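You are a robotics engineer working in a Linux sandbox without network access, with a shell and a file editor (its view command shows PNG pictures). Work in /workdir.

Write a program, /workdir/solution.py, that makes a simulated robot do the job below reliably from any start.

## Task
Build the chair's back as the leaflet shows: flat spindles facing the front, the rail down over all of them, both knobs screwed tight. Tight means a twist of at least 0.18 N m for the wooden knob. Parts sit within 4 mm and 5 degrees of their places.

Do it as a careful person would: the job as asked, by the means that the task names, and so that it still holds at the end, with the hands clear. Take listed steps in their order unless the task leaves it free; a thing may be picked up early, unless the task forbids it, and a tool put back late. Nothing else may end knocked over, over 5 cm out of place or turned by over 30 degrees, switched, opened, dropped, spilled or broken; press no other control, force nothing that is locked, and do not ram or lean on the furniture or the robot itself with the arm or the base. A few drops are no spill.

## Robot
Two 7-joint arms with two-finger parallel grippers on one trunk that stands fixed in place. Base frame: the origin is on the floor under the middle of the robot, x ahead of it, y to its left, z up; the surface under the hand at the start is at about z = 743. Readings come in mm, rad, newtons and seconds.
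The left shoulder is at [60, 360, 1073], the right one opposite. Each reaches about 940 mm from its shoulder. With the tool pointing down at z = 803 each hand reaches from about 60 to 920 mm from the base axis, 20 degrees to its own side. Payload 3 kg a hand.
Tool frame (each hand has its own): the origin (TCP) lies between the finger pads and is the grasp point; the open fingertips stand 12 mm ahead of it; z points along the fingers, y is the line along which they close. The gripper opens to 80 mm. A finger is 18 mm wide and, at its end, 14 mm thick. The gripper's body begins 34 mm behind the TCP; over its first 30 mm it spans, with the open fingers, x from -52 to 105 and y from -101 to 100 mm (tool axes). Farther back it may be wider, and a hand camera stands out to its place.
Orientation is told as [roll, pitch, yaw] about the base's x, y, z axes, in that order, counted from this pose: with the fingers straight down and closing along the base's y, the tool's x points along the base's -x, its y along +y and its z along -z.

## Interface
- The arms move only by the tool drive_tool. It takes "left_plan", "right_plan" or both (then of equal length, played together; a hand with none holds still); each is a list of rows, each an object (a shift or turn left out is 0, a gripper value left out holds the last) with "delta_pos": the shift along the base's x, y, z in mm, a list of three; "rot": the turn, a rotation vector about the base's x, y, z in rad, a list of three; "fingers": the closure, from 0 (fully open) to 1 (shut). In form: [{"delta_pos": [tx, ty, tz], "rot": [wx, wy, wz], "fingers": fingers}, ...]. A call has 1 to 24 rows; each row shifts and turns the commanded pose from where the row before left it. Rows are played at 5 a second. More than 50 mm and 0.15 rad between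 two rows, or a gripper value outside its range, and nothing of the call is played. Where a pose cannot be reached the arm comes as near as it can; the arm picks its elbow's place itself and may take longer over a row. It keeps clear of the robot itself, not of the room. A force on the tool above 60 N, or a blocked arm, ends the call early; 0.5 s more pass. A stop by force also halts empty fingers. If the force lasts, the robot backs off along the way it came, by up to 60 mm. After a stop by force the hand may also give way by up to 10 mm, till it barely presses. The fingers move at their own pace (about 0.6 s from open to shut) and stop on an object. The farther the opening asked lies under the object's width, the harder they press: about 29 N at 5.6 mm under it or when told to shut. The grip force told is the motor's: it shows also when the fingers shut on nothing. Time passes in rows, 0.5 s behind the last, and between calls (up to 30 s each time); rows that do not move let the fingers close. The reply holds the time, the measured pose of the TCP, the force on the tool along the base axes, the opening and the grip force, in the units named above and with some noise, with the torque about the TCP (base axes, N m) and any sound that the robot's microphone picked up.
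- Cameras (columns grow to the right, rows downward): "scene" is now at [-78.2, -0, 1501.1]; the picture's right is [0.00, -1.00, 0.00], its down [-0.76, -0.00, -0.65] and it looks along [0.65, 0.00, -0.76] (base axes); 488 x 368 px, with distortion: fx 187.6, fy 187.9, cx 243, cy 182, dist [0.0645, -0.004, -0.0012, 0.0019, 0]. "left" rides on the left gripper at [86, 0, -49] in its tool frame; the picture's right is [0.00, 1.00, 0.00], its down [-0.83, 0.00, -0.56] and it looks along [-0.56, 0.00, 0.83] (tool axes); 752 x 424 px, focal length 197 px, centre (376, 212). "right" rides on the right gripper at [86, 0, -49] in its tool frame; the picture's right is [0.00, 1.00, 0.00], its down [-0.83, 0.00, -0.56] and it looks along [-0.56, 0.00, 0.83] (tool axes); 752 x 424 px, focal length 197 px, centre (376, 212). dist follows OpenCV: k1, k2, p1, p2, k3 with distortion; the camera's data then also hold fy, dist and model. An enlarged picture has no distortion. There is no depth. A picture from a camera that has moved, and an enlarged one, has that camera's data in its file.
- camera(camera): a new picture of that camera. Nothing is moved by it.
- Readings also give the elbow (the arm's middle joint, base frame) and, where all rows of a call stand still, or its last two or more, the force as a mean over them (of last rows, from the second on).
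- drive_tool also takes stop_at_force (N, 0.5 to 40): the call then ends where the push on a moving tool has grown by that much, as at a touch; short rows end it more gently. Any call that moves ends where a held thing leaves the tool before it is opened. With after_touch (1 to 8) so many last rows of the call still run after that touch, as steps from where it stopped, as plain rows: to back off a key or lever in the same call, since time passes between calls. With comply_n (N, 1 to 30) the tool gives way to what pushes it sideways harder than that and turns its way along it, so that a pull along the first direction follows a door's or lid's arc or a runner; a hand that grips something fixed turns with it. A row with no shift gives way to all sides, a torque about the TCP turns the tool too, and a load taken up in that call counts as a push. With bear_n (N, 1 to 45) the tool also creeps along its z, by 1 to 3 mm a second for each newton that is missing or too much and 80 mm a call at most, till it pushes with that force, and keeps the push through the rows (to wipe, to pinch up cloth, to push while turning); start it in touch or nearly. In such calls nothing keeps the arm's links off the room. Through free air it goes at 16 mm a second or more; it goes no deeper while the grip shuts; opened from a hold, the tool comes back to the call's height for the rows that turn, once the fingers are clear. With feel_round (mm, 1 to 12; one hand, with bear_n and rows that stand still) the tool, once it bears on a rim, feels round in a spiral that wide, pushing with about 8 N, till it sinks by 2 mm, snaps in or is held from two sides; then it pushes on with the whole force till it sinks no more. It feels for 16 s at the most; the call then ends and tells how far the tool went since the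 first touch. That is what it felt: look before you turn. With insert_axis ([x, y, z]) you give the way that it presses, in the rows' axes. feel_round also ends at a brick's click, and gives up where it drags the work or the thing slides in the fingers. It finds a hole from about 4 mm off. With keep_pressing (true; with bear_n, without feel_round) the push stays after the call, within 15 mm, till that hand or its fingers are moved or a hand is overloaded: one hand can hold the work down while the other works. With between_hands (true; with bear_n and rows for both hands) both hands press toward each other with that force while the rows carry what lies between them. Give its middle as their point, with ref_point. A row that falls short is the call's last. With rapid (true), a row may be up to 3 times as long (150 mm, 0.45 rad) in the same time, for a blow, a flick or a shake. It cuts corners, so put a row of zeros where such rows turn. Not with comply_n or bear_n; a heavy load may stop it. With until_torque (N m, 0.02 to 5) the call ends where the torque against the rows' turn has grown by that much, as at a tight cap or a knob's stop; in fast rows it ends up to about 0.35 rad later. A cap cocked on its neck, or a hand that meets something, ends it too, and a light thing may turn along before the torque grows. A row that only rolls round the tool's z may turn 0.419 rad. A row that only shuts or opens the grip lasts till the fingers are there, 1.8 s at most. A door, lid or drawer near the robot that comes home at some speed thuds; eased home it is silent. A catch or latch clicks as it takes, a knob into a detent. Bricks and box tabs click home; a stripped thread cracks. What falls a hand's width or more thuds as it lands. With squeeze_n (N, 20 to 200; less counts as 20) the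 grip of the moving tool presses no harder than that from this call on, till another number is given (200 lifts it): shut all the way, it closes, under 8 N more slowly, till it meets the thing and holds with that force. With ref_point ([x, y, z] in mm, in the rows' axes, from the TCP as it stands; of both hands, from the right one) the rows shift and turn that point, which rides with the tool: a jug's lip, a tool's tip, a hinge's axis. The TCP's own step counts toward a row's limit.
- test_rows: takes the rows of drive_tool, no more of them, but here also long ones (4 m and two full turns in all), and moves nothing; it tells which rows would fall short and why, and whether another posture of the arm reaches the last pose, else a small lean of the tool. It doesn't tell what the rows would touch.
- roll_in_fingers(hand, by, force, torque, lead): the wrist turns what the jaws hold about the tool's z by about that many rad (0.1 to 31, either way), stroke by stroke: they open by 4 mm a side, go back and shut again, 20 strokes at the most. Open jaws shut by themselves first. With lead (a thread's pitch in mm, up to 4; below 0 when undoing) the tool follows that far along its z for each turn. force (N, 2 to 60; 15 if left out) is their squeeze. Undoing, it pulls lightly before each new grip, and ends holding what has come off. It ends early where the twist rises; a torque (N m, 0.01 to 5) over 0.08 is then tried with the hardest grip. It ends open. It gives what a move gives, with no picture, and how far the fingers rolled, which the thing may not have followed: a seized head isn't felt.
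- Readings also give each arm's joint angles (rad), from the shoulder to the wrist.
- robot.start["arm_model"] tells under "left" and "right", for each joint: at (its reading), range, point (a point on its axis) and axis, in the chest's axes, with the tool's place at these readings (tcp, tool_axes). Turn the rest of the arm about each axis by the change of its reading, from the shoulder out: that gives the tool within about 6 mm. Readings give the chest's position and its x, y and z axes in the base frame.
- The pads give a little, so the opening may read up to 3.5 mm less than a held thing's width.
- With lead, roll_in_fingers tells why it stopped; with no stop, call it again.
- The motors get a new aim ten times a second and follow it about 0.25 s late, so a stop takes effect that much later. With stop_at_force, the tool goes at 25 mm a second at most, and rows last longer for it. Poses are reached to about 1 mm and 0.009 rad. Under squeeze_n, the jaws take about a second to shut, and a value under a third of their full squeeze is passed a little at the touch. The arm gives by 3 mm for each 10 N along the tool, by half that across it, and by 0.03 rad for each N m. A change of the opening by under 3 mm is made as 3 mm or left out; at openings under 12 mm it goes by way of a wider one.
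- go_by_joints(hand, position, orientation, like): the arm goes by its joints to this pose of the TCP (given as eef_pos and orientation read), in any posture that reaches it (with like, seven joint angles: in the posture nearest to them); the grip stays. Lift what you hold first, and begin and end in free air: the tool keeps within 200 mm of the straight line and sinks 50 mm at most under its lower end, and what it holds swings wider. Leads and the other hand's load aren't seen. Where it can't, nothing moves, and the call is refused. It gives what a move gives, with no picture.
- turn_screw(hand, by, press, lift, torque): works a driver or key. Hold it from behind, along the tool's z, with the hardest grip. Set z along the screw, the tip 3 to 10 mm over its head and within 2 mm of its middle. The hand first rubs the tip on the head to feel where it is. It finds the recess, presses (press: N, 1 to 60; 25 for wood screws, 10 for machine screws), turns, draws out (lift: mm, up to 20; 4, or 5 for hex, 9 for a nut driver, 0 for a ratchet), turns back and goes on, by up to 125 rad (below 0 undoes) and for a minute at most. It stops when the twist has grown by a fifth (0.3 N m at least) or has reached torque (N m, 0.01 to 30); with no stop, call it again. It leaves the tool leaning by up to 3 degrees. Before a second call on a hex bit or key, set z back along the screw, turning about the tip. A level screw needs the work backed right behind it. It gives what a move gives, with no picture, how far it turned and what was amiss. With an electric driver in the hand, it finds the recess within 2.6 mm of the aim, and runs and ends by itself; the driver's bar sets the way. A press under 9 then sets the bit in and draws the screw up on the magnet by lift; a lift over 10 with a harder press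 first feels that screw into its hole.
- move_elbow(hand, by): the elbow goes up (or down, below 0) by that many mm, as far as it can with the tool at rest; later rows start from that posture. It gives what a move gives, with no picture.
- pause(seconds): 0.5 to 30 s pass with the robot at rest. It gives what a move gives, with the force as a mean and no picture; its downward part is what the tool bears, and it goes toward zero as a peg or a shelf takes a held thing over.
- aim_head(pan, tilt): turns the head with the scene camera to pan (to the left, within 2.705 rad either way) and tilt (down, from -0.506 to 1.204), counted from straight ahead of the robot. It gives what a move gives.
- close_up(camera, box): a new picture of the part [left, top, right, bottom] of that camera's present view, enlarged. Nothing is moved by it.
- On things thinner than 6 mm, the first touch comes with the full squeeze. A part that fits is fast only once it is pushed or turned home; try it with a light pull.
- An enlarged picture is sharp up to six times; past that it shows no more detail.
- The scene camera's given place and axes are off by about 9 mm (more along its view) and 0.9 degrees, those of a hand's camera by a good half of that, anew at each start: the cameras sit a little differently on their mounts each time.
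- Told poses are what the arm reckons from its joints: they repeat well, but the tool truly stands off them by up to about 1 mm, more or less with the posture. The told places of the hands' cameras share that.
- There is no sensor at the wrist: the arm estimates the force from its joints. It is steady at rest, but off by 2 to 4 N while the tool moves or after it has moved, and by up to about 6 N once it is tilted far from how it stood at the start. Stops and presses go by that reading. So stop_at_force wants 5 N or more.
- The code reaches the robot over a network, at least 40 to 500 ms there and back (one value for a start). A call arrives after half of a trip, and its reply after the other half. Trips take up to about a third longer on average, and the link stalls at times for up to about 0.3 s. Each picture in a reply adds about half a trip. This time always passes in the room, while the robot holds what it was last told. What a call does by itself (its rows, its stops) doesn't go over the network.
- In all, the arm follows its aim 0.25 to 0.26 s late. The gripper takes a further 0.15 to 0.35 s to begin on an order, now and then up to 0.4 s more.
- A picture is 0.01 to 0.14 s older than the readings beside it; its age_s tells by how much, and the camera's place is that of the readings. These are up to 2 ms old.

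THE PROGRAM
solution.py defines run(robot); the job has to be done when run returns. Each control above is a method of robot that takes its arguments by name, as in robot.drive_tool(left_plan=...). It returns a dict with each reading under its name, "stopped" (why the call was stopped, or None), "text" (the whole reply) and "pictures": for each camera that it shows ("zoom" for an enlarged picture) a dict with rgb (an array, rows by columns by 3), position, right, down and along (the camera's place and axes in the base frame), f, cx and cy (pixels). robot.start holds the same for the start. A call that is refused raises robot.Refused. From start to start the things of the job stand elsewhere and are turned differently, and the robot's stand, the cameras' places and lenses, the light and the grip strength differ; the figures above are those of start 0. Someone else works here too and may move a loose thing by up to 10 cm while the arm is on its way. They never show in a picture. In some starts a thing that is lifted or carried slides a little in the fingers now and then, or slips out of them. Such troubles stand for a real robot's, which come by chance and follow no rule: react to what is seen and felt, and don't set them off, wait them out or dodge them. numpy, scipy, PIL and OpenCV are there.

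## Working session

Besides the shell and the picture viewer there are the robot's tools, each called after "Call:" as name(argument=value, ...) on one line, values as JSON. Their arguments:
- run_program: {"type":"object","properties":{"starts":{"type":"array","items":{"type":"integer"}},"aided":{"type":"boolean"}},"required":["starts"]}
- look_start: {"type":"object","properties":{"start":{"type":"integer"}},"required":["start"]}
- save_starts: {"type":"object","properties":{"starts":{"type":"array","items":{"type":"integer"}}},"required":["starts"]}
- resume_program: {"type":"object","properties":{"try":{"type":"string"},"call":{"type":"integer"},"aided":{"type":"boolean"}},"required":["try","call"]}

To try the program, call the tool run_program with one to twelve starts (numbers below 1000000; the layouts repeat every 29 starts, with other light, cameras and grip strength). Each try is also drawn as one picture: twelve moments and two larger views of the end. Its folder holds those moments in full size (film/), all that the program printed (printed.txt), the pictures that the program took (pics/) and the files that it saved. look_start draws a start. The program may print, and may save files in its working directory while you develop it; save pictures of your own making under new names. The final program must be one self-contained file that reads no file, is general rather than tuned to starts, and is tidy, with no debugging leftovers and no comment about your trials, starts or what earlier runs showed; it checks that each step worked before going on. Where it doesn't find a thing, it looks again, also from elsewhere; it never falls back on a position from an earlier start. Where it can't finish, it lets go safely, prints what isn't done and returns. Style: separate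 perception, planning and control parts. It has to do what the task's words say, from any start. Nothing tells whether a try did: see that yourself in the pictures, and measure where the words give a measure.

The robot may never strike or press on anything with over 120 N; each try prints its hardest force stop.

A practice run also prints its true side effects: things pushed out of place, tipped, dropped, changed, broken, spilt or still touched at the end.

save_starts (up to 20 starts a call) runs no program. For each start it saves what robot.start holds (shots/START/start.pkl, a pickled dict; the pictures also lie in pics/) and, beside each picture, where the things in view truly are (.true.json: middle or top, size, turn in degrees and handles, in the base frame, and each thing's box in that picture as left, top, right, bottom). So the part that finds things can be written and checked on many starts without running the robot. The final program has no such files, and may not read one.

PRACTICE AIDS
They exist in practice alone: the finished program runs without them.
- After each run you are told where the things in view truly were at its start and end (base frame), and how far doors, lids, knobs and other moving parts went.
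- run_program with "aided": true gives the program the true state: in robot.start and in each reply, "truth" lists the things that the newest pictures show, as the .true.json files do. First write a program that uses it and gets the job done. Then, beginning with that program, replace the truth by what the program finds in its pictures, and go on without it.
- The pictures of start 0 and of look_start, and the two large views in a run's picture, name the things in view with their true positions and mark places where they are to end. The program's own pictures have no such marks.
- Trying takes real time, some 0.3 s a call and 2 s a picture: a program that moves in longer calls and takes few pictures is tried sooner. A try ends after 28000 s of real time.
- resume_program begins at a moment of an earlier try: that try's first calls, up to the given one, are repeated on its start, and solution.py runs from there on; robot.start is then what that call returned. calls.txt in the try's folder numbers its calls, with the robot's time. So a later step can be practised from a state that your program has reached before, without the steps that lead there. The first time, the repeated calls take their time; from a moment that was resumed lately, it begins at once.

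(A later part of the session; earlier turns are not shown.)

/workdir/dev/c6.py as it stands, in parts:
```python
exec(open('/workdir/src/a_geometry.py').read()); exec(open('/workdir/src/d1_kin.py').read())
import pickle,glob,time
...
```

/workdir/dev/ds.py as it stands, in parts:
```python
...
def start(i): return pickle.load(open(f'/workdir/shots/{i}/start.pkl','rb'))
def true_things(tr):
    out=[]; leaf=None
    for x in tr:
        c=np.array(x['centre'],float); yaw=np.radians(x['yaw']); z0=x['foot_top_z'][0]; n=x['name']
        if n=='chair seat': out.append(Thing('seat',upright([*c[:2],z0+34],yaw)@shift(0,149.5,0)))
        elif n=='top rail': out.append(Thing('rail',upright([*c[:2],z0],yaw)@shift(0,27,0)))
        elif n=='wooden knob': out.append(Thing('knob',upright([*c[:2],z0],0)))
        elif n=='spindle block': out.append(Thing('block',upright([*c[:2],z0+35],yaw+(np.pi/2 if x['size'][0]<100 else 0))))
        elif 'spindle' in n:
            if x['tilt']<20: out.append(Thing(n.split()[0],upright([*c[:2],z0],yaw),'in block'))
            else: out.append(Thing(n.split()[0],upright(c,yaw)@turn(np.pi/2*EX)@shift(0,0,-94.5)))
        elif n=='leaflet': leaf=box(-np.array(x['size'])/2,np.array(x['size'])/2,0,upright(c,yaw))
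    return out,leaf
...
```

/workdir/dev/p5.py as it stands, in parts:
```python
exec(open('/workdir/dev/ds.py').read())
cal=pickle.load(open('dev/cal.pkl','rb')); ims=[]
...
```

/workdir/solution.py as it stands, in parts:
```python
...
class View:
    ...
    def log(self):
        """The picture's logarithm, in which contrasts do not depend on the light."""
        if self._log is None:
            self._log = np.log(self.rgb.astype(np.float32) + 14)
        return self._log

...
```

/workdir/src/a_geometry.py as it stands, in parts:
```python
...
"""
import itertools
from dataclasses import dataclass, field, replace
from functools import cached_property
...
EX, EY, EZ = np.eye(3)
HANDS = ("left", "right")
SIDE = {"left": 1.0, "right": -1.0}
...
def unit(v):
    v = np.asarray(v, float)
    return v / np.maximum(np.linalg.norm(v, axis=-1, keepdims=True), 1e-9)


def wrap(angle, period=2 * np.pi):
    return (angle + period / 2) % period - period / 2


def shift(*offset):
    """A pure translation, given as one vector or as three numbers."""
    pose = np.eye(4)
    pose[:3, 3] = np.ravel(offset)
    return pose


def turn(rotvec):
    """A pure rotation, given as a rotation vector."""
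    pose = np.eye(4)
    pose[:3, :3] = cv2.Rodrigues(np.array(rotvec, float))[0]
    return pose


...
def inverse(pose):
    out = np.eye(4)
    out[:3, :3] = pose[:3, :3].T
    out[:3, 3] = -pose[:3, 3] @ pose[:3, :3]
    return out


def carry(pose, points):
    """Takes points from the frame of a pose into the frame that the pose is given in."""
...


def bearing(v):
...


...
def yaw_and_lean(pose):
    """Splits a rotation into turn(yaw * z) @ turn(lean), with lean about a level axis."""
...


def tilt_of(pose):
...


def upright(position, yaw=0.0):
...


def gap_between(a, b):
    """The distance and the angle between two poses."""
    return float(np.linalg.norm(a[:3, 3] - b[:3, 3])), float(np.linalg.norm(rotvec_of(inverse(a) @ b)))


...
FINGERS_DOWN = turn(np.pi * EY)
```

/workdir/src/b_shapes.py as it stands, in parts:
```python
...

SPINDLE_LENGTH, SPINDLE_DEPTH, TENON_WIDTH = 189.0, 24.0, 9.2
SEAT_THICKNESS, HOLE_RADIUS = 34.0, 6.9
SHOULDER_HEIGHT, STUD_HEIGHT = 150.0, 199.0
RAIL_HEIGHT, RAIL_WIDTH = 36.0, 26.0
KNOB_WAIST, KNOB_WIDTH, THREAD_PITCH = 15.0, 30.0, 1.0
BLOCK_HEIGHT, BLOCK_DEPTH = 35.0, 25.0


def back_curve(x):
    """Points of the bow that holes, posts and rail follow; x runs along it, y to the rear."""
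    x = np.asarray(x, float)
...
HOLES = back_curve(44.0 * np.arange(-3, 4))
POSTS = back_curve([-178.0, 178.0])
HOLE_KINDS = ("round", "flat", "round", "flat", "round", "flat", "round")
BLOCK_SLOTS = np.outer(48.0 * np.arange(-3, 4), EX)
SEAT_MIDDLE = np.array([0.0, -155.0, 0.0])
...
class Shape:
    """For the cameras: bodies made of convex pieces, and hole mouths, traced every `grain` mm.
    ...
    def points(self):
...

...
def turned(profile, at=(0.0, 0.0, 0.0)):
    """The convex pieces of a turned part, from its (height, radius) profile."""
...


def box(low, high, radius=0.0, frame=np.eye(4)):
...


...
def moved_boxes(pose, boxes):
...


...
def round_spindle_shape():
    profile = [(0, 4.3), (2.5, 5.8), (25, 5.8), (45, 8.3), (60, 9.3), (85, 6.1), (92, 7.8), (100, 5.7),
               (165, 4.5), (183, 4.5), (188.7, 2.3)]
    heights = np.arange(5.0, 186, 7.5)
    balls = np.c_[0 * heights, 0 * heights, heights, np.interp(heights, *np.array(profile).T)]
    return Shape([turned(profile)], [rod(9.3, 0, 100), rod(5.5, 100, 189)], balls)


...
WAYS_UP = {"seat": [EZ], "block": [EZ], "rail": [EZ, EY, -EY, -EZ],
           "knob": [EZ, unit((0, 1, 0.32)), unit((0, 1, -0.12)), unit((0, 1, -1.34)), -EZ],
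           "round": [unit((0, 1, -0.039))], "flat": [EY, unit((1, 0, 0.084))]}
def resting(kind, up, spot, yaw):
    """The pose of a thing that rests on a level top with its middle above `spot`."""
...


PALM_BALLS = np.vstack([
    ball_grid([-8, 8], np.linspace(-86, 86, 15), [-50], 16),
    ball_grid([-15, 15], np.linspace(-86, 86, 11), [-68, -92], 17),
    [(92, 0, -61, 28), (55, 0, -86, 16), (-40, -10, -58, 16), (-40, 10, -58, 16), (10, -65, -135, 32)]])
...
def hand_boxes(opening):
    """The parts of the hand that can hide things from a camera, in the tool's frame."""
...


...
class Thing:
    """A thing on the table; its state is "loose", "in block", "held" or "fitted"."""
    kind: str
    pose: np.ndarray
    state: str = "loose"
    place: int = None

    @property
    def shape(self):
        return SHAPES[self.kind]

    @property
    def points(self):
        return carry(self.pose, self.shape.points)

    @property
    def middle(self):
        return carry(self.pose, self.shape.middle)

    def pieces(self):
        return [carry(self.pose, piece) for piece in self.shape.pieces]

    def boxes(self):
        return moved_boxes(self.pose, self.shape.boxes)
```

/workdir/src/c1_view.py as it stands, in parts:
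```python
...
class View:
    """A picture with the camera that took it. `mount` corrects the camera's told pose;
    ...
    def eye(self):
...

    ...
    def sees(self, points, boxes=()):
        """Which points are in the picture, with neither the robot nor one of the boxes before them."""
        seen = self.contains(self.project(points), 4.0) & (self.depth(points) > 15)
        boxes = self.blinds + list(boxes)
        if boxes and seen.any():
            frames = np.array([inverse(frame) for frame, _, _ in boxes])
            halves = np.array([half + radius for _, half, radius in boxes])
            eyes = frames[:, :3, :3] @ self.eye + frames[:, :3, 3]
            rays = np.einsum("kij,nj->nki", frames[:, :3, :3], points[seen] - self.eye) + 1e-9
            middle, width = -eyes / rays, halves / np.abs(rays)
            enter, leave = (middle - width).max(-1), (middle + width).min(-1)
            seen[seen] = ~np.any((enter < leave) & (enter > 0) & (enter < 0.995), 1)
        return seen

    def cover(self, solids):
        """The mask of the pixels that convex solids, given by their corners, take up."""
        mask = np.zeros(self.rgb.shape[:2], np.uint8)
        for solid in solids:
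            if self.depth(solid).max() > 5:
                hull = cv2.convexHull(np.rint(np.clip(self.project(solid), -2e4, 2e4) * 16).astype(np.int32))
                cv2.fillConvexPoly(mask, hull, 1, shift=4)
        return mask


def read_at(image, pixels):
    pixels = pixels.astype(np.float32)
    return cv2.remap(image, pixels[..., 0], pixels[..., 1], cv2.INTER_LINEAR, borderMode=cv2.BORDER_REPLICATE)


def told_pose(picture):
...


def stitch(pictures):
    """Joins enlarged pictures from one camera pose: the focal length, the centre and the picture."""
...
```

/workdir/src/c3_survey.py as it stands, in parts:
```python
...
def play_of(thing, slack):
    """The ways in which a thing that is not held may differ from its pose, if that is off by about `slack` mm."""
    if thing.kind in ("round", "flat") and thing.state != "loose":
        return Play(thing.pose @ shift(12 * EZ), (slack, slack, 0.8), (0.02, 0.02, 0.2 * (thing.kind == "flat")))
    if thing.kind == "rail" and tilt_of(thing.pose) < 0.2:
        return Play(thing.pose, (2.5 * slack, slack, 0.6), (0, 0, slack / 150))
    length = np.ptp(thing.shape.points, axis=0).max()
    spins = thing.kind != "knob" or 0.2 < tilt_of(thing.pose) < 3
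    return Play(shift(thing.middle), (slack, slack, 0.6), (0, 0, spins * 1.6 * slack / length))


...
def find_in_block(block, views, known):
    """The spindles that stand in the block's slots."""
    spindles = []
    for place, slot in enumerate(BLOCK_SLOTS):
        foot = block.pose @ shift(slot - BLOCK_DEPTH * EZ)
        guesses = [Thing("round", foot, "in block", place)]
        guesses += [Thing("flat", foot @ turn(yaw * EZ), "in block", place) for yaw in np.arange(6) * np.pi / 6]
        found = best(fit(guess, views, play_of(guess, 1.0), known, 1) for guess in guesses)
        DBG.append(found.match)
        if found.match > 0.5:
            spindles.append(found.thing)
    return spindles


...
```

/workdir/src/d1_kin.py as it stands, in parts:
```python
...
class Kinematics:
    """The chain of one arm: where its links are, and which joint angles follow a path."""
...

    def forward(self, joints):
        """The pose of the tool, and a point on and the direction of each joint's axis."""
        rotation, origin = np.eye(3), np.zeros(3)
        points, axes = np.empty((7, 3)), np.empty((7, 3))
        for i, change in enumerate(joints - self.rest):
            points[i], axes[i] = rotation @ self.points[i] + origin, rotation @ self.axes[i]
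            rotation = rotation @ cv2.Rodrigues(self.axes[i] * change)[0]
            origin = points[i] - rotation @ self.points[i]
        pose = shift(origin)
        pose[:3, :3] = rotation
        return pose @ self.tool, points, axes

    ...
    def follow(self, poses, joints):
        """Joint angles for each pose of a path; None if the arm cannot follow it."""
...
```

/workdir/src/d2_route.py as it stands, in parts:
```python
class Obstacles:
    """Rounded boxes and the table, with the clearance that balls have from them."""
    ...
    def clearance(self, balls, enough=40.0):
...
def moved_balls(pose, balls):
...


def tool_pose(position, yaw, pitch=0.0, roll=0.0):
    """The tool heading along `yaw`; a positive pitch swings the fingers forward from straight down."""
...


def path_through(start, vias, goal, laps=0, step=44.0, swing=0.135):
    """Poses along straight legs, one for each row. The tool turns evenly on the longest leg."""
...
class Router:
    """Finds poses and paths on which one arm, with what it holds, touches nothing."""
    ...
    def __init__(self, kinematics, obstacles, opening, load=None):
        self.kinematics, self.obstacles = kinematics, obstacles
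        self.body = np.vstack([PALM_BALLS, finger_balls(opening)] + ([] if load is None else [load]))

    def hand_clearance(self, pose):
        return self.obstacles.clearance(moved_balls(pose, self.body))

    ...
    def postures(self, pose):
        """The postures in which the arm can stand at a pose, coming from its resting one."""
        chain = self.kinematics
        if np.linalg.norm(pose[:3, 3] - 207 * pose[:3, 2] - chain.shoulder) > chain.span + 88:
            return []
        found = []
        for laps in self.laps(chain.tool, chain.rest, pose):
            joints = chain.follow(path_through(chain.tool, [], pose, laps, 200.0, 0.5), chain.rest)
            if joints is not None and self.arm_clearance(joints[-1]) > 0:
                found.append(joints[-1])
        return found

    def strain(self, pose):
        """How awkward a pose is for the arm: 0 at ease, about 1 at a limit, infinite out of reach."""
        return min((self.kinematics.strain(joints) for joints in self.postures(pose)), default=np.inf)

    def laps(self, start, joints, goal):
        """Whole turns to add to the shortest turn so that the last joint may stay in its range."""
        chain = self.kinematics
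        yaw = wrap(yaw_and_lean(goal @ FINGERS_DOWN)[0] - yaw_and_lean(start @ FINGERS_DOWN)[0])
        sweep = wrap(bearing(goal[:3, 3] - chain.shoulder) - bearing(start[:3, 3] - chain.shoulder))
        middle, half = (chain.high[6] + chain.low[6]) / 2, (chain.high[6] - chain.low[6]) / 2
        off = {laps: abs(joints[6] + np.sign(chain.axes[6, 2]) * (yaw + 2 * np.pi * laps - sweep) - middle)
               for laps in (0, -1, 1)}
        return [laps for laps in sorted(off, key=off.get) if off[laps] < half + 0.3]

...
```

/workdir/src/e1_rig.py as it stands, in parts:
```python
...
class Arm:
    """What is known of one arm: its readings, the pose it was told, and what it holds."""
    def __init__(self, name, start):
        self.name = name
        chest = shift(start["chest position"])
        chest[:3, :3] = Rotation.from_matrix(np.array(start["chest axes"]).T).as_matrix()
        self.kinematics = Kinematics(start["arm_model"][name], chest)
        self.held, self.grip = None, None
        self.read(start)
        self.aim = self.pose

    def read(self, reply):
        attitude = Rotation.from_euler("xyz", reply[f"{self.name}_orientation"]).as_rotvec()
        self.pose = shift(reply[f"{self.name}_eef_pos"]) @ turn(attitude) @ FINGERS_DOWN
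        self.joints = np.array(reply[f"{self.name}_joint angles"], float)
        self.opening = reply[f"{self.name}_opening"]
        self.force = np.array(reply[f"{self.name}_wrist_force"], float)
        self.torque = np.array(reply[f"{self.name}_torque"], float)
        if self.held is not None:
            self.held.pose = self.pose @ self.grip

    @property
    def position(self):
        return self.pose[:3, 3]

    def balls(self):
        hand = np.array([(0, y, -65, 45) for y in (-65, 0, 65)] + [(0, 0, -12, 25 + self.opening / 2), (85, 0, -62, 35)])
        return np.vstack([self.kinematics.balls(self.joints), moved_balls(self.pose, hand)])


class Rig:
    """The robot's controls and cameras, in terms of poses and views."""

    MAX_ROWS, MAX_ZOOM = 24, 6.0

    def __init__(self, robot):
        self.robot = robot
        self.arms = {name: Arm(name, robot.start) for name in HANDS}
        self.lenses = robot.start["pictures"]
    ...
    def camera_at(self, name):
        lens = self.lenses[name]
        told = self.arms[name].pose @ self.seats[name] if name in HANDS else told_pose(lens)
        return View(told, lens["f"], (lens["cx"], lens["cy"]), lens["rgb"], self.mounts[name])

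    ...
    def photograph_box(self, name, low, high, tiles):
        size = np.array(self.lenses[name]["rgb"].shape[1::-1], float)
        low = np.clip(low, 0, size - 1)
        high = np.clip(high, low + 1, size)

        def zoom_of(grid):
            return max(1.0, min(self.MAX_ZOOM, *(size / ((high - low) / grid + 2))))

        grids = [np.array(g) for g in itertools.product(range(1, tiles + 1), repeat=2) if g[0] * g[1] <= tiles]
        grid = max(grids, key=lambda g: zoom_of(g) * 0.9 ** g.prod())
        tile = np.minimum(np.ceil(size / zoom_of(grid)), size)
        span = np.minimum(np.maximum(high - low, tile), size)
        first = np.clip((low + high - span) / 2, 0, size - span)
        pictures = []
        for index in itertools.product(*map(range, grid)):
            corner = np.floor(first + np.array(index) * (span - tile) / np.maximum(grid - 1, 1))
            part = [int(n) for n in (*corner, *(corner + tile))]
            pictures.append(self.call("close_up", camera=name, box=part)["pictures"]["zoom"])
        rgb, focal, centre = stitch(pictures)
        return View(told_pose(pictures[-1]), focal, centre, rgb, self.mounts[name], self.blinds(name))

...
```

```bash
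cd /workdir && python3 - <<'EOF'
p='src/c1_view.py'; s=open(p).read()
a=s.index("        boxes = self.blinds + list(boxes)"); b=s.index("    def cover")
s=s[:a]+'''        boxes = self.blinds + list(boxes)
        if boxes and seen.any():
            seen[seen] = ~hidden_from(self.eye, points[seen], boxes)
        return seen

'''+s[b:]
s=s.replace('''def read_at(''','''def hidden_from(eye, points, boxes):
    """Which points have one of the boxes between them and the eye."""
    frames = np.array([frame for frame, _, _ in boxes])
    halves = np.array([half + radius for _, half, radius in boxes])
    rays, centres = points - eye, frames[:, :3, 3] - eye
    n, k = np.nonzero((unit(rays) @ centres.T) ** 2 > (centres ** 2 - halves ** 2).sum(1))
    local = np.einsum("ni,nij->jn", rays[n], frames[k, :3, :3]) + 1e-9
    middle, width = np.einsum("ki,kij->jk", centres, frames[:, :3, :3])[:, k] / local, halves[k].T / np.abs(local)
    enter, leave = np.maximum.reduce(list(middle - width)), np.minimum.reduce(list(middle + width))
    return np.bincount(n[(enter < leave) & (enter > 0) & (enter < 0.995)], minlength=len(points)) > 0


def read_at(''')
open(p,'w').write(s)
p='src/b_shapes.py'; s=open(p).read()
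s=s.replace('''    """A thing on the table; its state is "loose", "in block", "held" or "fitted"."""''','''    """A thing of the job. Its state is "loose", "standing" (in some hole), "held", "fitted" or "tight";
    `base` is the thing that bears it, and `place` the number of the hole or post."""''')
s=s.replace("    place: int = None\n","    base: \"Thing\" = None\n    place: int = None\n")
s=s.replace("KNOB_WAIST, KNOB_WIDTH, THREAD_PITCH = 15.0, 30.0, 1.0","THREAD_PITCH, THREAD_LENGTH = 1.0, 6.5").replace("SPINDLE_LENGTH, SPINDLE_DEPTH, TENON_WIDTH = 189.0, 24.0, 9.2","SPINDLES, SPINDLE_DEPTH = (\"flat\", \"round\"), 24.0")
open(p,'w').write(s)
p='src/c3_survey.py'; s=open(p).read()
s=s.replace('"in block", place','"standing", block, place').replace('thing.kind in ("round", "flat")','thing.kind in SPINDLES').replace("        DBG.append(found.match)\n","")
open(p,'w').write(s)
p='dev/ds.py'; s=open(p).read(); s=s.replace("'in block'","'standing'"); open(p,'w').write(s)
p='src/a_geometry.py'; s=open(p).read()
s=s.replace('''def gap_between''','''def raised(pose, height):
    return shift(height * EZ) @ pose


def gap_between''')
open(p,'w').write(s)
p='src/d2_route.py'; s=open(p).read()
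s=s.replace('''        if np.linalg.norm(pose[:3, 3] - 207 * pose[:3, 2] - chain.shoulder) > chain.span + 88:
            return []''','''        if not chain.might_reach(pose):
            return []''')
s=s.replace('''        return min((self.kinematics.strain(joints) for joints in self.postures(pose)), default=np.inf)''','''        key = tuple(np.rint(pose[:3] * (50, 50, 50, 0.5)).ravel())
        if key not in self.strains:
            self.strains[key] = min(map(self.kinematics.strain, self.postures(pose)), default=np.inf)
        return self.strains[key]''')
s=s.replace("([] if load is None else [load]))\n","([] if load is None else [load]))\n        self.strains = {}\n")
open(p,'w').write(s)
p='src/d1_kin.py'; s=open(p).read()
s=s.replace('''    def forward(''','''    def might_reach(self, pose):
        return np.linalg.norm(pose[:3, 3] - 207 * pose[:3, 2] - self.shoulder) < self.span + 88

    def forward(''')
open(p,'w').write(s)
EOF
cat > src/d3_world.py <<'EOF'
@dataclass
class Target:
    """Where to put a thing, in the frame of its base, and how far above that it is clear of it."""
    base: Thing
    local: np.ndarray
    state: str
    place: int = None
    depth: float = 0.0
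    cost: float = 0.0

    @property
    def pose(self):
        return self.base.pose @ self.local

    @property
    def hover(self):
        return self.depth + 17.0


class World:
    """What is known of the things on the table, and the places that are open to them."""

    SPINS = np.arange(24) * np.pi / 12

    def __init__(self):
        self.seat = None
        self.things = []
        self.clutter = [box((150, -900, 0), (1300, 900, TABLE_HEIGHT + 250))]

    @property
    def table(self):
        return self.seat.pose[2, 3] - SEAT_THICKNESS if self.seat else TABLE_HEIGHT

    def every(self, kind, *states):
        return [thing for thing in self.things if thing.kind == kind and (not states or thing.state in states)]

    def move(self, thing, pose):
        """Gives a thing a new pose; what it bears goes along."""
        motion = pose @ inverse(thing.pose)
        for other in self.things:
            if other is thing or other.base is thing:
                other.pose = motion @ other.pose

    def boxes(self, without=()):
        things = [thing for thing in self.things if thing not in without]
        return self.clutter + [part for thing in things for part in thing.boxes()]

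    def is_vacant(self, base, place, thing):
        kinds = SPINDLES if thing.kind in SPINDLES else (thing.kind,)
        return not any(other is not thing and other.kind in kinds and other.base is base and other.place == place
                       for other in self.things)

    def places_for(self, thing):
        """The places in the chair that a part could go to."""
        spins = (0, np.pi) if thing.kind == "flat" else self.SPINS
        if thing.kind == "rail":
            return [Target(self.seat, shift(SHOULDER_HEIGHT * EZ), "fitted", 0, STUD_HEIGHT - SHOULDER_HEIGHT)]
        if thing.kind == "knob":
            height = SHOULDER_HEIGHT + RAIL_HEIGHT + THREAD_LENGTH
            return [Target(self.seat, upright(post + height * EZ, spin), "fitted", place, STUD_HEIGHT - height)
                    for place, post in enumerate(POSTS) if self.is_vacant(self.seat, place, thing) for spin in spins]
        distances = np.linalg.norm(carry(self.seat.pose, HOLES) - thing.middle, axis=1)
        return [Target(self.seat, upright(hole - SPINDLE_DEPTH * EZ, spin), "fitted", place, SPINDLE_DEPTH,
                       (distances.max() - distances[place]) / 60 * (thing.state == "standing"))
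                for place, hole in enumerate(HOLES)
                if HOLE_KINDS[place] == thing.kind and self.is_vacant(self.seat, place, thing) for spin in spins]

    def stands_for(self, thing):
        """The holes in which a spindle could stand for a while."""
        rows = [(self.seat, HOLES, SPINDLE_DEPTH)] + [(block, BLOCK_SLOTS, BLOCK_DEPTH) for block in self.every("block")]
        return [Target(base, upright(hole - depth * EZ, spin), "standing", place, depth, 1.0 * (base is not self.seat))
                for base, holes, depth in rows for place, hole in enumerate(holes)
                if thing.kind in SPINDLES and self.is_vacant(base, place, thing) for spin in self.SPINS[::2]]

    def rests_for(self, thing):
        """Spots on the seat's top where a part could lie for a while."""
        around = Obstacles(self.boxes([thing]), self.table)
        ways = [WAYS_UP[thing.kind][0]] + [thing.pose[2, :3]] * (thing.kind in SPINDLES and thing.state == "loose")
        targets = []
        for up, x, y, spin in itertools.product(ways, (0, -110, 110), (-170, -260), self.SPINS[::2]):
            target = Target(self.seat, resting(thing.kind, up, (x, y, 0), spin), "loose", depth=15.0)
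            inner = (carry(target.local, thing.shape.balls[:, :3]) + (x, y, 0)) / 2
            borne = np.all(np.abs(inner[:, :2] - SEAT_MIDDLE[:2]) < (190, 160))
            if borne and around.clearance(moved_balls(raised(target.pose, 25), thing.shape.balls)) > 18:
                targets.append(target)
        return targets


EOF
cat > src/d4_plan.py <<'EOF'
@dataclass
class Grasp:
    """The pose of a thing in the tool's frame, its width there, and the opening to come and go with."""
    grip: np.ndarray
    width: float
    opening: float
    cost: float

    def tool_at(self, pose):
        return pose @ inverse(self.grip)


def grasps_of(thing):
    """The ways to take a thing from above as it now stands or lies."""
    def grasp(tool, room, cost):
        grip = inverse(tool) @ thing.pose
        width = width_between_pads(thing.kind, grip)
        return Grasp(grip, width, width + room, cost)

    axis = thing.pose[:3, 2]
    pitches = (0, 0.28, -0.28, 0.55, -0.55)
    if thing.kind == "rail":
        centre = carry(thing.pose, RAIL_HEIGHT / 2 * EZ) + 5 * EZ
        grasps = [grasp(tool_pose(centre, bearing(thing.pose[:3, 0]) + flip, pitch), 24, 3 * abs(pitch))
                  for flip in (0, np.pi) for pitch in (0, 0.15, -0.15, 0.3, -0.3)]
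    elif axis[2] > 0.9:
        centre = carry(thing.pose, (KNOB_GRIP if thing.kind == "knob" else 177) * EZ)
        grasps = [grasp(tool_pose(centre, bearing(thing.pose[:3, 0]) + spin, pitch), 21,
                        2.5 * abs(pitch) + (thing.kind == "flat") * 0.6 * np.cos(spin) ** 2)
                  for spin in World.SPINS for pitch in pitches if thing.kind != "flat" or abs(np.sin(spin)) > 0.6]
    else:
        floor = thing.points[:, 2].min()
        spots = {"knob": [(16, 0)], "round": [(170, 0), (145, 0), (118, 0.2), (56, 1.0), (35, 1.5)],
                 "flat": [(171, 0), (124, 0.5), (95, 0.8), (70, 1.0), (50, 1.0), (25, 2.0)]}[thing.kind]
        grasps = []
        for (along, cost), flip, pitch in itertools.product(spots, (0, np.pi), pitches):
            lowest = tool_pose(np.zeros(3), bearing(axis) + flip, pitch)
            centre = carry(thing.pose, along * EZ)
            tip = carry(lowest, [(-6, 0, 12), (6, 0, 12)])[:, 2].min()
            centre[2] = max(centre[2], floor + 0.8 - tip)
            grasps.append(grasp(shift(centre) @ lowest, 12, cost + 1.5 * abs(pitch)))
    body = Obstacles(thing.shape.boxes, -np.inf)
    return [one for one in grasps if body.clearance(moved_balls(inverse(one.grip), PALM_BALLS)) > 3]


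def width_between_pads(kind, grip):
    """How far the fingers stay apart when they shut on a thing that has this pose in the tool's frame."""
    if kind in ("rail", "knob"):
        return 30.0 if kind == "knob" else float(np.abs(grip[1, 1:3]) @ (RAIL_WIDTH, RAIL_HEIGHT))
    along = inverse(grip)[2, 3] + np.array([-7, 0, 7])
    across = abs(grip[1, 0]) > 0.7
    profile = ROUND_PROFILE if kind == "round" else [(60, 5.8), (126, 16.2 if across else 5.3), (154, 5.8), (155, 4.5)]
    return 2 * float(np.interp(along, *np.array(profile).T).max())


def rise_over(thing):
    """How far above its grasp the hand waits to look at a thing."""
    if thing.state != "loose":
        return 50.0
    return {"rail": 170.0, "knob": 65.0}.get(thing.kind, 120.0)


@dataclass
class Transfer:
    """A plan to take a thing and put it somewhere with one hand."""
    arm: "Arm"
    thing: Thing
    grasp: Grasp
    target: Target
    cost: float


class Planner:
    """Chooses hands, grasps, places and viewpoints for the world as it stands."""

    TRUNK = box((-200, -170, 0), (120, 170, 1550), 60)

    def __init__(self, world, arms):
        self.world, self.arms = world, arms
        self.routers, self.efforts = {}, {}

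    def router(self, arm, opening, without):
        key = (arm.name, round(opening), id(without))
        if key not in self.routers:
            obstacles = Obstacles(self.world.boxes([without]) + [self.TRUNK], self.world.table)
            self.routers[key] = Router(arm.kinematics, obstacles, opening)
        return self.routers[key]

    def route(self, arm, goal, opening, beside=None):
        """Poses for rows that take an arm, with what it holds, past the things and the arm `beside` it."""
        boxes = self.world.boxes([arm.held]) + [self.TRUNK] + (beside.boxes() if beside else [])
        load = moved_balls(arm.grip, arm.held.shape.balls) if arm.held else None
        return Router(arm.kinematics, Obstacles(boxes, self.world.table), opening, load).route(arm.aim, arm.joints, goal)

    def crowding(self, arm, router, pose, state):
        """A quick cost for a tool pose: how close things are, and how far the hand is twisted."""
        key = (id(router), state, *np.rint(pose[:3] * (50, 50, 50, 0.5)).ravel())
        if key not in self.efforts:
            low = 12.0 * (state == "loose")
            gap = -1.0
            if arm.kinematics.might_reach(pose):
                gap = min(router.hand_clearance(raised(pose, low + height)) for height in (0, 20, 45))
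            heading = yaw_and_lean(pose @ FINGERS_DOWN)[0] - bearing(pose[:3, 3] - arm.kinematics.shoulder)
            misses = sum(np.less(gap_between(pose, missed), (70, 0.2)).all() for missed in arm.missed)
            self.efforts[key] = np.inf if gap < 2 else (
                max(0.0, 11 - gap) / 5 + 0.06 * wrap(heading + 0.7 * SIDE[arm.name]) ** 2 + 3 * misses)
        return self.efforts[key]

    def transfers(self, thing, targets, stand_in=None, held_by=None):
        """Yields the ways to bring a thing to one of the targets, the best first.

        `stand_in` is the thing as it would lie later; `held_by` is an arm that holds it already."""
        source = stand_in or thing
        choices = [(held_by, held_by.grasp)] if held_by else itertools.product(self.arms, grasps_of(source))
        queue, order = [], itertools.count()
        for arm, grasp in choices:
            router = self.router(arm, grasp.opening, thing)
            cost = 0 if held_by else grasp.cost + self.crowding(arm, router, grasp.tool_at(source.pose), source.state)
            heapq.heappush(queue, (cost, next(order), "reach the thing", arm, grasp, None))
        while queue and queue[0][0] < np.inf:
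            cost, _, check, arm, grasp, target = heapq.heappop(queue)
            router = self.router(arm, grasp.opening, thing)
            take = grasp.tool_at(source.pose)
            if check == "reach the thing":
                cost += 0 if held_by else 2 * router.strain_above(take, rise_over(source))
                heapq.heappush(queue, (cost, next(order), "room at the target", arm, grasp, None))
            elif check == "room at the target":
                for target in targets:
                    put = grasp.tool_at(target.pose)
                    extra = target.cost + self.crowding(arm, router, put, target.state)
                    extra += 0.1 * (1 - put[:3, 0] @ take[:3, 0])
                    heapq.heappush(queue, (cost + extra, next(order), "reach the target", arm, grasp, target))
            elif check == "reach the target":
                cost += 2 * router.strain_above(grasp.tool_at(target.pose), target.hover)
                heapq.heappush(queue, (cost, next(order), None, arm, grasp, target))
            else:
                yield Transfer(arm, thing, grasp, target, cost)

    def direct(self, thing, stand_in=None):
        return next(self.transfers(thing, self.world.places_for(thing), stand_in), None)

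    def by_way_of(self, thing, targets):
        """The best transfer to one of some stopovers from which the thing can then go to its place."""
        found, tried = [], set()
        for first in self.transfers(thing, targets):
            if len(found) >= 5 or len(tried) >= 60:
                break
            if id(first.target) not in tried:
                tried.add(id(first.target))
                second = self.direct(thing, Thing(thing.kind, first.target.pose, first.target.state))
                if second:
                    found.append(replace(first, cost=first.cost + second.cost + 2.5))
        return min(found, key=lambda transfer: transfer.cost, default=None)

    def next_transfer(self, things):
        """The next transfer toward getting one of some like parts to its place; None if there is none."""
        options = [transfer for transfer in map(self.direct, things) if transfer]
        for thing, stopovers in itertools.product(things, (self.world.stands_for, self.world.rests_for)):
            if not any(transfer.cost < 5 for transfer in options):
                options += filter(None, [self.by_way_of(thing, stopovers(thing))])
        return min(options, key=lambda transfer: transfer.cost - 2 * (transfer.thing.base in (None, self.world.seat)),
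                   default=None)

    def screwing_pose(self, knob):
        """The arm and the tool pose for turning a knob on its stud, with their cost; None if neither reaches."""
        centre = carry(knob.pose, KNOB_GRIP * EZ)
        options = []
        for arm, twist in itertools.product(self.arms, (0, 0.5, -0.5, 1.0, -1.0)):
            router = self.router(arm, 50, knob)
            pose = tool_pose(centre, bearing(centre - arm.kinematics.shoulder) - 0.7 * SIDE[arm.name] + twist)
            cost = max(self.crowding(arm, router, pose @ turn(roll * EZ), "loose") for roll in (-1.2, -0.6, 0, 0.6, 1.2))
            if cost < np.inf:
                options.append((cost + 2 * router.strain_above(pose, 45), arm, pose))
        return min((option for option in options if option[0] < np.inf), key=lambda option: option[0], default=None)


EOF
python3 - <<'EOF'
p='/workdir/src/d2_route.py'; s=open(p).read()
s=s.replace('''    def laps(''','''    def strain_above(self, pose, height):
        """The strain of going straight down to a pose from a height above it."""
        strain = self.strain(pose)
        return strain if strain == np.inf else max(strain, self.strain(raised(pose, height)))

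    def laps(''')
open(p,'w').write(s)
p='/workdir/src/a_geometry.py'; s=open(p).read(); s=s.replace("import itertools\n","import heapq\nimport itertools\n"); open(p,'w').write(s)
p='/workdir/src/b_shapes.py'; s=open(p).read()
a=s.index("    profile = [(0, 4.3), (2.5, 5.8), (25, 5.8)"); b=s.index("    heights = np.arange(5.0, 186")
s=s[:a]+s[b:]
s=s.replace("np.interp(heights, *np.array(profile).T)]\n    return Shape([turned(profile)]","np.interp(heights, *np.array(ROUND_PROFILE).T)]\n    return Shape([turned(ROUND_PROFILE)]")
s=s.replace("THREAD_PITCH, THREAD_LENGTH = 1.0, 6.5","THREAD_PITCH, THREAD_LENGTH, KNOB_GRIP = 1.0, 6.5, 18.5")
s=s.replace("BLOCK_HEIGHT, BLOCK_DEPTH = 35.0, 25.0\n","BLOCK_HEIGHT, BLOCK_DEPTH = 35.0, 25.0\nTABLE_HEIGHT = 743.0  # nominal; the true height follows from the seat once it is seen\nROUND_PROFILE = [(0, 4.3), (2.5, 5.8), (25, 5.8), (45, 8.3), (60, 9.3), (85, 6.1), (92, 7.8), (100, 5.7),\n                 (165, 4.5), (183, 4.5), (188.7, 2.3)]\n")
open(p,'w').write(s)
p='/workdir/src/e1_rig.py'; s=open(p).read()
s=s.replace("        self.held, self.grip = None, None\n","        self.held, self.grasp = None, None\n        self.missed = []\n")
s=s.replace("self.pose @ self.grip\n","self.pose @ self.grip\n\n    @property\n    def grip(self):\n        return self.grasp.grip\n")
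a=s.index("    def balls(self):"); b=s.index("class Rig")
s=s[:a]+'''    def boxes(self):
        """Rounded boxes around the forearm, the hand and its camera."""
        balls = [(shift(ball[:3]), np.zeros(3), ball[3]) for ball in self.kinematics.balls(self.joints)]
        return balls + moved_boxes(self.pose, hand_boxes(self.opening) + [box((30, -25, -98), (115, 25, -35))])


'''+s[b:]
s=s.replace("return View(told, lens","return View(name, told, lens")
a=s.index("        rgb, focal, centre = stitch")
s=s[:a]+'''        blinds = [part for arm in self.arms.values()
                  for part in (moved_boxes(arm.pose, hand_boxes(arm.opening)) if arm.name == name else arm.boxes())]
        return View(name, told_pose(pictures[-1]), *stitch(pictures), self.mounts[name], blinds)


'''
s=s.replace("/ grid + 2))))","/ grid + 4))))")
open(p,'w').write(s)
EOF
cat > dev/f2.py <<'EOF'
exec(open('/workdir/dev/ds.py').read())
sys.path.insert(0,'dev'); from lay import things
def world_of(i,flip=0):
    th,leaf=true_things(things(i)); w=World(); w.things=th; w.seat=w.every('seat')[0]; w.clutter=[]
    if leaf:
        F,h,_=leaf; w.clutter=[(F@shift(0,0,hh/2-h[2]),np.array([h[0]-d,h[1]-d,hh/2]),0) for d,hh in ((0,70),(25,150),(55,280))]
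    sp=[t for t in th if t.state=='standing']
    if not w.every('block'):
        r=w.every('round'); th.append(Thing('block',upright(r[3].pose[:3,3]+25*EZ,bearing(r[3].middle-r[0].middle))))
    b=w.every('block')[0]
    for t in sp: t.base=b; t.place=int(round(carry(inverse(b.pose),t.middle)[0]/48))+3
    for t in w.every('flat','loose'):
        t.pose=resting('flat',WAYS_UP['flat'][i%29==24],(*t.middle[:2],w.table),0); t.pose=resting('flat',WAYS_UP['flat'][i%29==24],(*t.middle[:2],w.table),np.radians([x for x in things(i) if x['tilt']>20][0]['yaw'])-np.pi/2*(i%29!=24)+flip*np.pi-bearing(t.pose[:3,2]))
    return w
def move(pl,arm,goal,op,log):
    p=pl.route(arm,goal,op)
    if p is None: log.append('NOROUTE'); arm.joints=(pl.router(arm,op,None).postures(goal) or [arm.joints])[0]
    else: arm.joints=arm.kinematics.follow(p,arm.joints)[-1]
    arm.aim=arm.pose=goal
if __name__=='__main__':
  for i in map(int,sys.argv[2:]):
    w=world_of(i,int(sys.argv[1])); arms=[Arm(h,start(i)) for h in HANDS]; log=[]; t0=time.time()
    for kind in ('flat','round','rail','knob'):
        while w.every(kind,'loose','standing'):
            pl=Planner(w,arms); t=pl.next_transfer(w.every(kind,'loose','standing'))
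            if not t:
                log.append(kind.upper()+'!!'); x=w.every(kind,'loose','standing')[0]; g=w.places_for(x)[0]; x.pose,x.state,x.base,x.place=g.pose,g.state,g.base,g.place; continue
            x=t.thing; take=t.grasp.tool_at(x.pose)
            if t.cost>1.5 or x.state=='loose' or t.target.state!='fitted': log.append('%s%s%s%s>%s%s:%.1f'%(kind[:2],'_%d'%inverse(t.grasp.grip)[2,3] if x.state=='loose' and kind=='flat' else '',t.arm.name[0].upper(),'p%.0f'%(10*tilt_of(take@FINGERS_DOWN)) if tilt_of(take@FINGERS_DOWN)>.1 else '',t.target.state[0] if t.target.state!='fitted' else '',t.target.place if t.target.place is not None else '',t.cost))
            move(pl,t.arm,raised(take,rise_over(x)),t.grasp.opening,log); t.arm.held,t.arm.grasp=x,t.grasp; t.arm.aim=raised(take,45)
            move(pl,t.arm,raised(t.grasp.tool_at(t.target.pose),t.target.hover),t.grasp.width,log); t.arm.held=None; t.arm.aim=raised(t.grasp.tool_at(t.target.pose),50)
            g=t.target; x.pose,x.state,x.base,x.place=g.pose,g.state,g.base,g.place
    for k in w.every('knob'):
        r=Planner(w,arms).screwing_pose(k); log.append('sc%s%.1f'%(r[1].name[0].upper(),r[0]) if r else 'SCREW!!')
    print(i,'%.0fs'%(time.time()-t0),*log,flush=True)
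EOF
cat > dev/par.sh <<'EOF'
#!/bin/bash
# par.sh script firstargs -- runs on even/odd layouts
export OMP_NUM_THREADS=1 OPENBLAS_NUM_THREADS=1
timeout 560 python3 "$@" $(seq 0 2 28) > /tmp/a.txt 2>&1 & timeout 560 python3 "$@" $(seq 1 2 28) > /tmp/b.txt 2>&1; wait; cat /tmp/a.txt /tmp/b.txt | sort -n -s
EOF
chmod +x dev/par.sh; bash dev/par.sh dev/f2.py 0
```

```text
0 7s raL>0:0.6 knL>1:0.0 knLp5>0:1.8 SCREW!! scL0.1
1 12s flRp3>1:1.7 flR>3:2.3 flR>5:4.2 roRp3>2:2.0 roR>4:2.4 roR>6:4.1 raL>l:3.1 raRp2>0:0.5 knL>0:0.0 knLp5>1:3.6 scR0.1 scL0.1
2 35s fl_170Rp6>1:2.7 NOROUTE flR>5:1.6 NOROUTE NOROUTE NOROUTE roLp6>0:3.1 NOROUTE raR>0:0.2 knR>1:0.0 NOROUTE knLp5>0:1.5 scL0.1 SCREW!!
3 22s fl_171Rp3>3:0.8 NOROUTE NOROUTE roLp3>0:3.2 NOROUTE raLp2>0:0.9 knL>1:0.4 knLp5>0:2.1 SCREW!! scL0.1
4 30s fl_171R>3:0.6 NOROUTE flR>5:4.0 NOROUTE roL>2:1.6 NOROUTE roLp3>4:2.7 NOROUTE roLp3>6:4.6 raL>0:0.1 knL>0:0.0 knRp3>1:0.7 scR0.1 scR0.1
5 19s fl_170Rp3>3:0.6 NOROUTE roR>2:1.8 roLp3>0:2.6 NOROUTE raL>0:0.1 knR>0:0.0 knLp5>1:1.8 scL0.1 SCREW!!
6 22s fl_171Rp3>3:1.0 NOROUTE roL>4:2.2 roL>6:2.9 NOROUTE raL>0:1.2 knL>1:0.6 knLp3>0:2.0 scL1.6 scL0.1
7 36s flRp6>1:2.2 flRp3>3:2.7 FLAT!! roLp3>2:1.8 roRp3>4:3.0 roR>6:3.7 raL>0:0.4 knL>0:0.0 knLp5>1:1.8 scR0.1 scL0.1
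8 23s fl_170Rp3>3:2.1 NOROUTE NOROUTE flR>5:3.5 roR>2:1.6 roLp3>4:2.8 NOROUTE roR>6:4.4 raL>0:0.4 knL>0:0.3 knRp3>1:0.7 scR0.1 scL0.1
9 19s FLAT!! roL>4:2.4 roLp3>6:4.4 NOROUTE raL>0:0.2 knL>0:0.1 knL>1:0.7 NOROUTE scL0.1 scR0.1
10 17s fl_171Rp3>3:0.6 roL>4:2.5 roL>6:3.3 NOROUTE raL>0:0.4 knL>1:0.0 knLp5>0:1.7 SCREW!! scL0.1
11 24s fl_171R>3:1.2 NOROUTE flR>5:3.6 roR>2:2.3 roR>4:3.9 roLp6>6:5.1 NOROUTE raR>0:0.3 knL>0:0.0 knR>1:0.0 scR0.1 scL0.1
12 63s flLp3>3:2.9 FLAT!! roRp3>6:1.6 roLp3>4:2.7 NOROUTE roLp3>2:3.6 NOROUTE roLp3>0:4.9 NOROUTE RAIL!! knL>0:0.6 NOROUTE knRp3>1:1.6 NOROUTE NOROUTE scR0.1 scL0.1
13 28s fl_171Rp3>3:3.4 NOROUTE flR>5:3.7 NOROUTE NOROUTE roL>4:2.3 roR>6:4.2 raL>0:0.9 knL>0:0.1 knRp3>1:0.7 NOROUTE scR0.1 scL0.1
14 48s flR>3:2.2 fl_171Rp6>s5:5.2 flR>5:3.8 roR>2:2.0 roLp3>4:3.4 NOROUTE roLp3>6:4.7 NOROUTE raR>0:0.3 knR>0:0.0 knLp3>1:0.7 scL0.1 scR0.1
15 13s flR>1:1.6 flR>3:2.2 flR>5:3.6 roR>4:2.9 roR>6:4.3 raRp2>0:2.7 knL>0:0.0 knRp5>1:2.8 scR0.1 scL0.1
16 17s roR>2:2.9 roLp3>0:4.1 NOROUTE raL>0:0.2 knL>0:0.0 knLp5>1:1.7 SCREW!! scL0.1
17 13s fl_170R>3:1.3 NOROUTE flR>5:3.6 roR>2:1.6 roLp3>4:2.8 roR>6:4.4 raL>0:0.2 knL>0:0.0 knRp3>1:0.7 scR0.1 scL0.1
18 23s fl_171Rp3>3:2.6 NOROUTE flR>5:3.7 roR>2:2.4 roR>4:3.8 roRp3>6:5.4 raR>0:0.3 knR>0:0.0 knLp5>1:1.8 scL0.1 scR0.1
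19 33s flRp3>1:1.8 flR>3:1.8 flR>5:3.2 roR>2:2.2 roL>6:4.0 roLp3>4:4.2 NOROUTE NOROUTE raRp3>0:4.8 knL>1:0.0 knL>l:6.1 knRp5>0:3.4 SCREW!! scL0.1
20 14s roR>6:1.5 roLp6>2:2.0 roLp6>0:2.8 NOROUTE raR>0:0.3 knL>1:0.0 knRp3>0:0.8 SCREW!! scL0.1
21 18s flR>3:1.8 flR>1:2.5 roR>2:1.7 roLp3>4:2.2 NOROUTE raL>0:1.0 knL>1:0.7 knLp5>0:2.4 scR0.1 scL0.1
22 15s fl_171R>3:2.0 NOROUTE roR>0:2.5 raL>0:0.3 knR>0:0.0 NOROUTE knRp3>1:1.4 NOROUTE scR0.1 scL0.1
23 52s flR>3:3.0 fl_70R>s5:8.4 flR>1:4.5 roRp3>4:2.2 roLp6>2:4.3 NOROUTE NOROUTE roRp5>0:6.3 raL>0:1.5 knR>1:0.0 knLp3>0:0.7 scR0.1 scR1.0
24 42s fl_171Rp3>5:1.7 flR>1:1.6 flR>3:3.5 roR>0:2.0 roRp3>2:3.7 roLp6>4:4.4 NOROUTE NOROUTE roLp6>s3:12.6 NOROUTE roRp3>6:5.3 raR>0:0.4 knL>1:0.0 NOROUTE knR>0:0.0 scR0.1 scL0.1
25 23s flR>1:1.5 flR>5:1.6 flR>3:1.9 NOROUTE NOROUTE NOROUTE roLp3>4:2.4 raL>0:0.4 knL>1:0.0 knLp3>0:1.5 scR0.1 scL0.1
26 33s fl_171R>3:0.6 flR>5:2.4 roLp3>2:2.2 NOROUTE NOROUTE roL>4:2.7 roLp3>6:4.3 NOROUTE raLp2>0:1.1 knL>1:0.6 knRp3>0:2.4 NOROUTE scR0.1 scL0.1
27 18s flR>3:1.7 roR>2:2.0 roR>4:3.7 roLp3>6:4.6 NOROUTE raR>0:0.4 knL>1:0.0 knR>0:0.0 scR0.1 scL0.1
28 29s fl_95Rp3>3:3.7 flRp3>1:1.7 flR>5:3.6 NOROUTE roR>4:2.7 roR>6:4.3 raL>0:0.8 knL>0:0.6 knRp5>1:2.6 NOROUTE NOROUTE scR0.1 scL0.1
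```

```bash
cd /workdir && python3 - <<'EOF'
p='src/d3_world.py'; s=open(p).read()
a=s.index("        distances = np.linalg.norm(carry(self.seat.pose, HOLES)"); b=s.index("    def stands_for")
s=s[:a]+'''        ways = {place: np.linalg.norm(carry(self.seat.pose, hole) - thing.middle) for place, hole in enumerate(HOLES)
                if HOLE_KINDS[place] == thing.kind and self.is_vacant(self.seat, place, thing)}
        return [Target(self.seat, upright(HOLES[place] - SPINDLE_DEPTH * EZ, spin), "fitted", place, SPINDLE_DEPTH,
                       (max(ways.values()) - way) / 200) for place, way in ways.items() for spin in spins]

'''+s[b:]
open(p,'w').write(s)
p='dev/f2.py'; s=open(p).read()
s=s.replace("def move(pl,arm,goal,op,log):\n    p=pl.route(arm,goal,op)\n    if p is None: log.append('NOROUTE');",'''C={}
_f=Router.is_free
def is_free(self,*a):
    r=_f(self,*a); C['free' if r else 'blk']=C.get('free' if r else 'blk',0)+1; C['R']=self; return r
Router.is_free=is_free
_g=Kinematics.follow
def follow(self,*a):
    r=_g(self,*a); C['fol']=C.get('fol',0)+(r is not None); return r
Kinematics.follow=follow
def desc(T): y,l=yaw_and_lean(T@FINGERS_DOWN); return str(np.r_[T[:3,3],np.degrees([y,*l])].round().astype(int))
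def move(pl,arm,goal,op,log):
    C.clear(); p=pl.route(arm,goal,op)
    if p is None:
        R=C.pop('R',None)
        if os.environ.get('V'): log.append('\\n   '+str((arm.name,bool(arm.held),dict(C),desc(arm.aim),desc(goal),str(arm.joints),R and str(np.r_[R.hand_clearance(arm.aim),R.hand_clearance(goal)])))+'\\n')
    if p is None: log.append('NOROUTE');''').replace("sys.path.insert","import os; sys.path.insert")
open(p,'w').write(s)
EOF
V=1 python3 dev/f2.py 0 2 4 & V=1 python3 dev/f2.py 0 25 17 22; wait
```

```text
25 20s 
   ('left', False, {'fol': 169, 'free': 228}, '[ 508  191 1083    0    0    0    0]', '[ 371 -309  980 -120    0    0    0]', '[ 0.24 -0.21  0.12  2.28  0.03  1.08  0.34]', '[40.   29.85]')
 NOROUTE 
   ('left', True, {'fol': 7, 'blk': 231, 'free': 58}, '[ 371 -309  975 -120    0    0    0]', '[ 641 -134  971 -131    0    0    0]', '[ 0.87  0.72  0.38  1.28 -0.27  1.18 -0.83]', '[19.2 16.2]')
 NOROUTE 
   ('left', False, {'fol': 208, 'free': 289}, '[ 554 -161  980 -131    0    0    0]', '[ 467 -309  980  -60    0  -16    0]', '[ 0.75  0.62  0.09  1.43 -0.06  1.09 -1.44]', '[29.85 28.8 ]')
 NOROUTE raL>0:0.4 knL>1:0.0 knLp3>0:1.5 scR0.1 scL0.1
17 8s fl_170R>3:1.7 
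   ('right', False, {'fol': 1, 'blk': 109, 'free': 60}, '[ 684  -51  966 -178    0   90    0]', '[ 643 -428  972  -31    0    0    0]', '[ 0.63  0.48 -0.05  2.07 -2.5   1.07 -0.31]', '[27.33 29.87]')
 NOROUTE raL>0:0.2 knL>0:0.0 knRp3>1:0.7 scR0.1 scL0.1
2 35s fl_170Rp6>1:2.7 
   ('right', True, {'fol': 1, 'blk': 182}, '[ 556 -483  791   26    0  -32    0]', '[348  86 954  86   0  58   0]', '[ 0.24  0.25 -0.46  2.43  1.52  0.42 -2.05]', '[15.57 16.5 ]')
 NOROUTE 
   ('left', False, {'fol': 181, 'free': 228}, '[ 631  150 1094    0    0    0    0]', '[ 300 -365  969 -136    0  -16    0]', '[ 0.3   0.17  0.06  1.8  -0.01  1.18  0.36]', '[40.   28.81]')
 NOROUTE 
   ('left', False, {'fol': 114, 'free': 160, 'blk': 61}, '[566  49 969 -64   0 -16   0]', '[ 348 -365  969 -136    0  -16    0]', '[ 0.58  0.19 -0.05  2.2   0.32  0.53 -0.84]', '[22.09 28.81]')
 NOROUTE 
   ('left', False, {'fol': 168, 'free': 221}, '[ 479   76  969 -154    0  -16    0]', '[ 396 -366  969 -106    0  -16    0]', '[ 0.43  0.11  0.1   2.22  0.27  0.99 -2.32]', '[28.81 28.84]')
 NOROUTE roLp6>0:1.7 
   ('left', False, {'fol': 183, 'free': 221}, '[ 391   82  969 -154    0  -16    0]', '[ 252 -364  969 -151    0  -32    0]', '[ 0.44 -0.11  0.18  2.48  0.33  0.93 -2.29]', '[28.84 28.24]')
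 NOROUTE raR>0:0.2 knR>1:0.0 
   ('right', False, {'fol': 149, 'blk': 99, 'free': 148}, '[435  81 989 176   0   0   0]', '[331 290 816 105   0   0   0]', '[ 0.74  0.16  0.13  2.04 -0.03  0.94 -2.19]', '[28.84 40.  ]')
 NOROUTE knLp5>0:1.5 scL0.1 SCREW!!
22 15s fl_171R>3:2.0 
   ('right', True, {'fol': 1, 'blk': 147, 'free': 100}, '[ 837 -286  802  -90    0    0    0]', '[543 134 966  90   0 -90   0]', '[ 0.22  1.01 -0.21  1.01  0.2   1.14  1.59]', '[40.  16.5]')
 NOROUTE raL>0:0.3 knR>0:0.0 
   ('right', False, {'fol': 55, 'blk': 187, 'free': 60}, '[411 119 981  45   0   0   0]', '[343 333 828 105   0   0   0]', '[ 0.73  0.25  0.22  2.01 -0.07  0.88  0.2 ]', '[ 9.27 40.  ]')
 NOROUTE knRp3>1:1.4 
   ('right', False, {'fol': 117, 'blk': 100, 'free': 128}, '[ 365  100 1039  105    0    0    0]', '[416 352 827  15   0 -16   0]', '[ 0.75  0.08  0.24  2.13 -0.02  0.93 -0.83]', '[34.5 40. ]')
 NOROUTE scR0.1 scL0.1
4 25s fl_171R>3:1.0 
   ('right', False, {'fol': 1, 'blk': 112, 'free': 57}, '[609 -58 968 176   0  90   0]', '[ 554 -343  974  -24    0    0    0]', '[ 0.65  0.36  0.05  2.29 -2.32  1.23 -0.37]', '[27.33 29.87]')
 NOROUTE 
   ('left', False, {'fol': 183, 'free': 247}, '[ 571  107 1020    0    0    0    0]', '[ 364 -314  974  -69    0    0    0]', '[ 0.36  0.12  0.1   2.06 -0.01  0.97  0.47]', '[38.62 29.85]')
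 NOROUTE 
   ('left', False, {'fol': 114, 'free': 179, 'blk': 42}, '[603  75 974 -64   0   0   0]', '[ 412 -321  974  -69    0    0    0]', '[ 0.47  0.31  0.01  1.94 -0.    0.89 -0.63]', '[29.85 29.85]')
 NOROUTE 
   ('left', False, {'fol': 277, 'free': 276, 'blk': 13}, '[ 611 -102  974  -64    0  -16    0]', '[ 317 -307  974  -99    0  -16    0]', '[ 0.68  0.51 -0.    1.71  0.19  0.68 -0.57]', '[28.84 28.94]')
 NOROUTE raL>0:0.1 knL>0:0.0 knRp3>1:0.7 scR0.1 scR0.1
```

```bash
cd /workdir && python3 - <<'EOF'
__name__='x'
exec(open('dev/f2.py').read())
w=world_of(4); a=Arm('left',start(4)); pl=Planner(w,[a]); g=tool_pose([364,-314,974],np.radians(-69))
R=pl.router(a,30,None); q0=R.postures(g); print(q0)
qs=a.kinematics.follow(path_through(a.aim,[],g),a.joints)
for q in qs[::3]+q0:
    B=a.kinematics.balls(q); c=[R.obstacles.clearance(b[None]) for b in B]; print(q,np.argmin(c),round(min(c)),B[np.argmin(c)])
w=world_of(0); 
for h in HANDS:
    a=Arm(h,start(0)); pl=Planner(w,[a]); R=pl.router(a,50,None)
    for P in carry(w.seat.pose,POSTS+211*EZ):
        g=tool_pose(P,bearing(P-a.kinematics.shoulder)-.7*SIDE[h]); print(h,P,R.hand_clearance(g),R.postures(g),a.kinematics.follow(path_through(a.aim,[],g),a.joints) is None)
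EOF
```

```text
Traceback (most recent call last):
  File "<stdin>", line 2, in <module>
  File "<string>", line 1, in <module>
  File "<string>", line 2, in <module>
  File "/workdir/src/b_shapes.py", line 167, in <module>
    @dataclass(eq=False)
     ~~~~~~~~~^^^^^^^^^^
AttributeError: 'NoneType' object has no attribute '__dict__'. Did you mean: '__dir__'?
```

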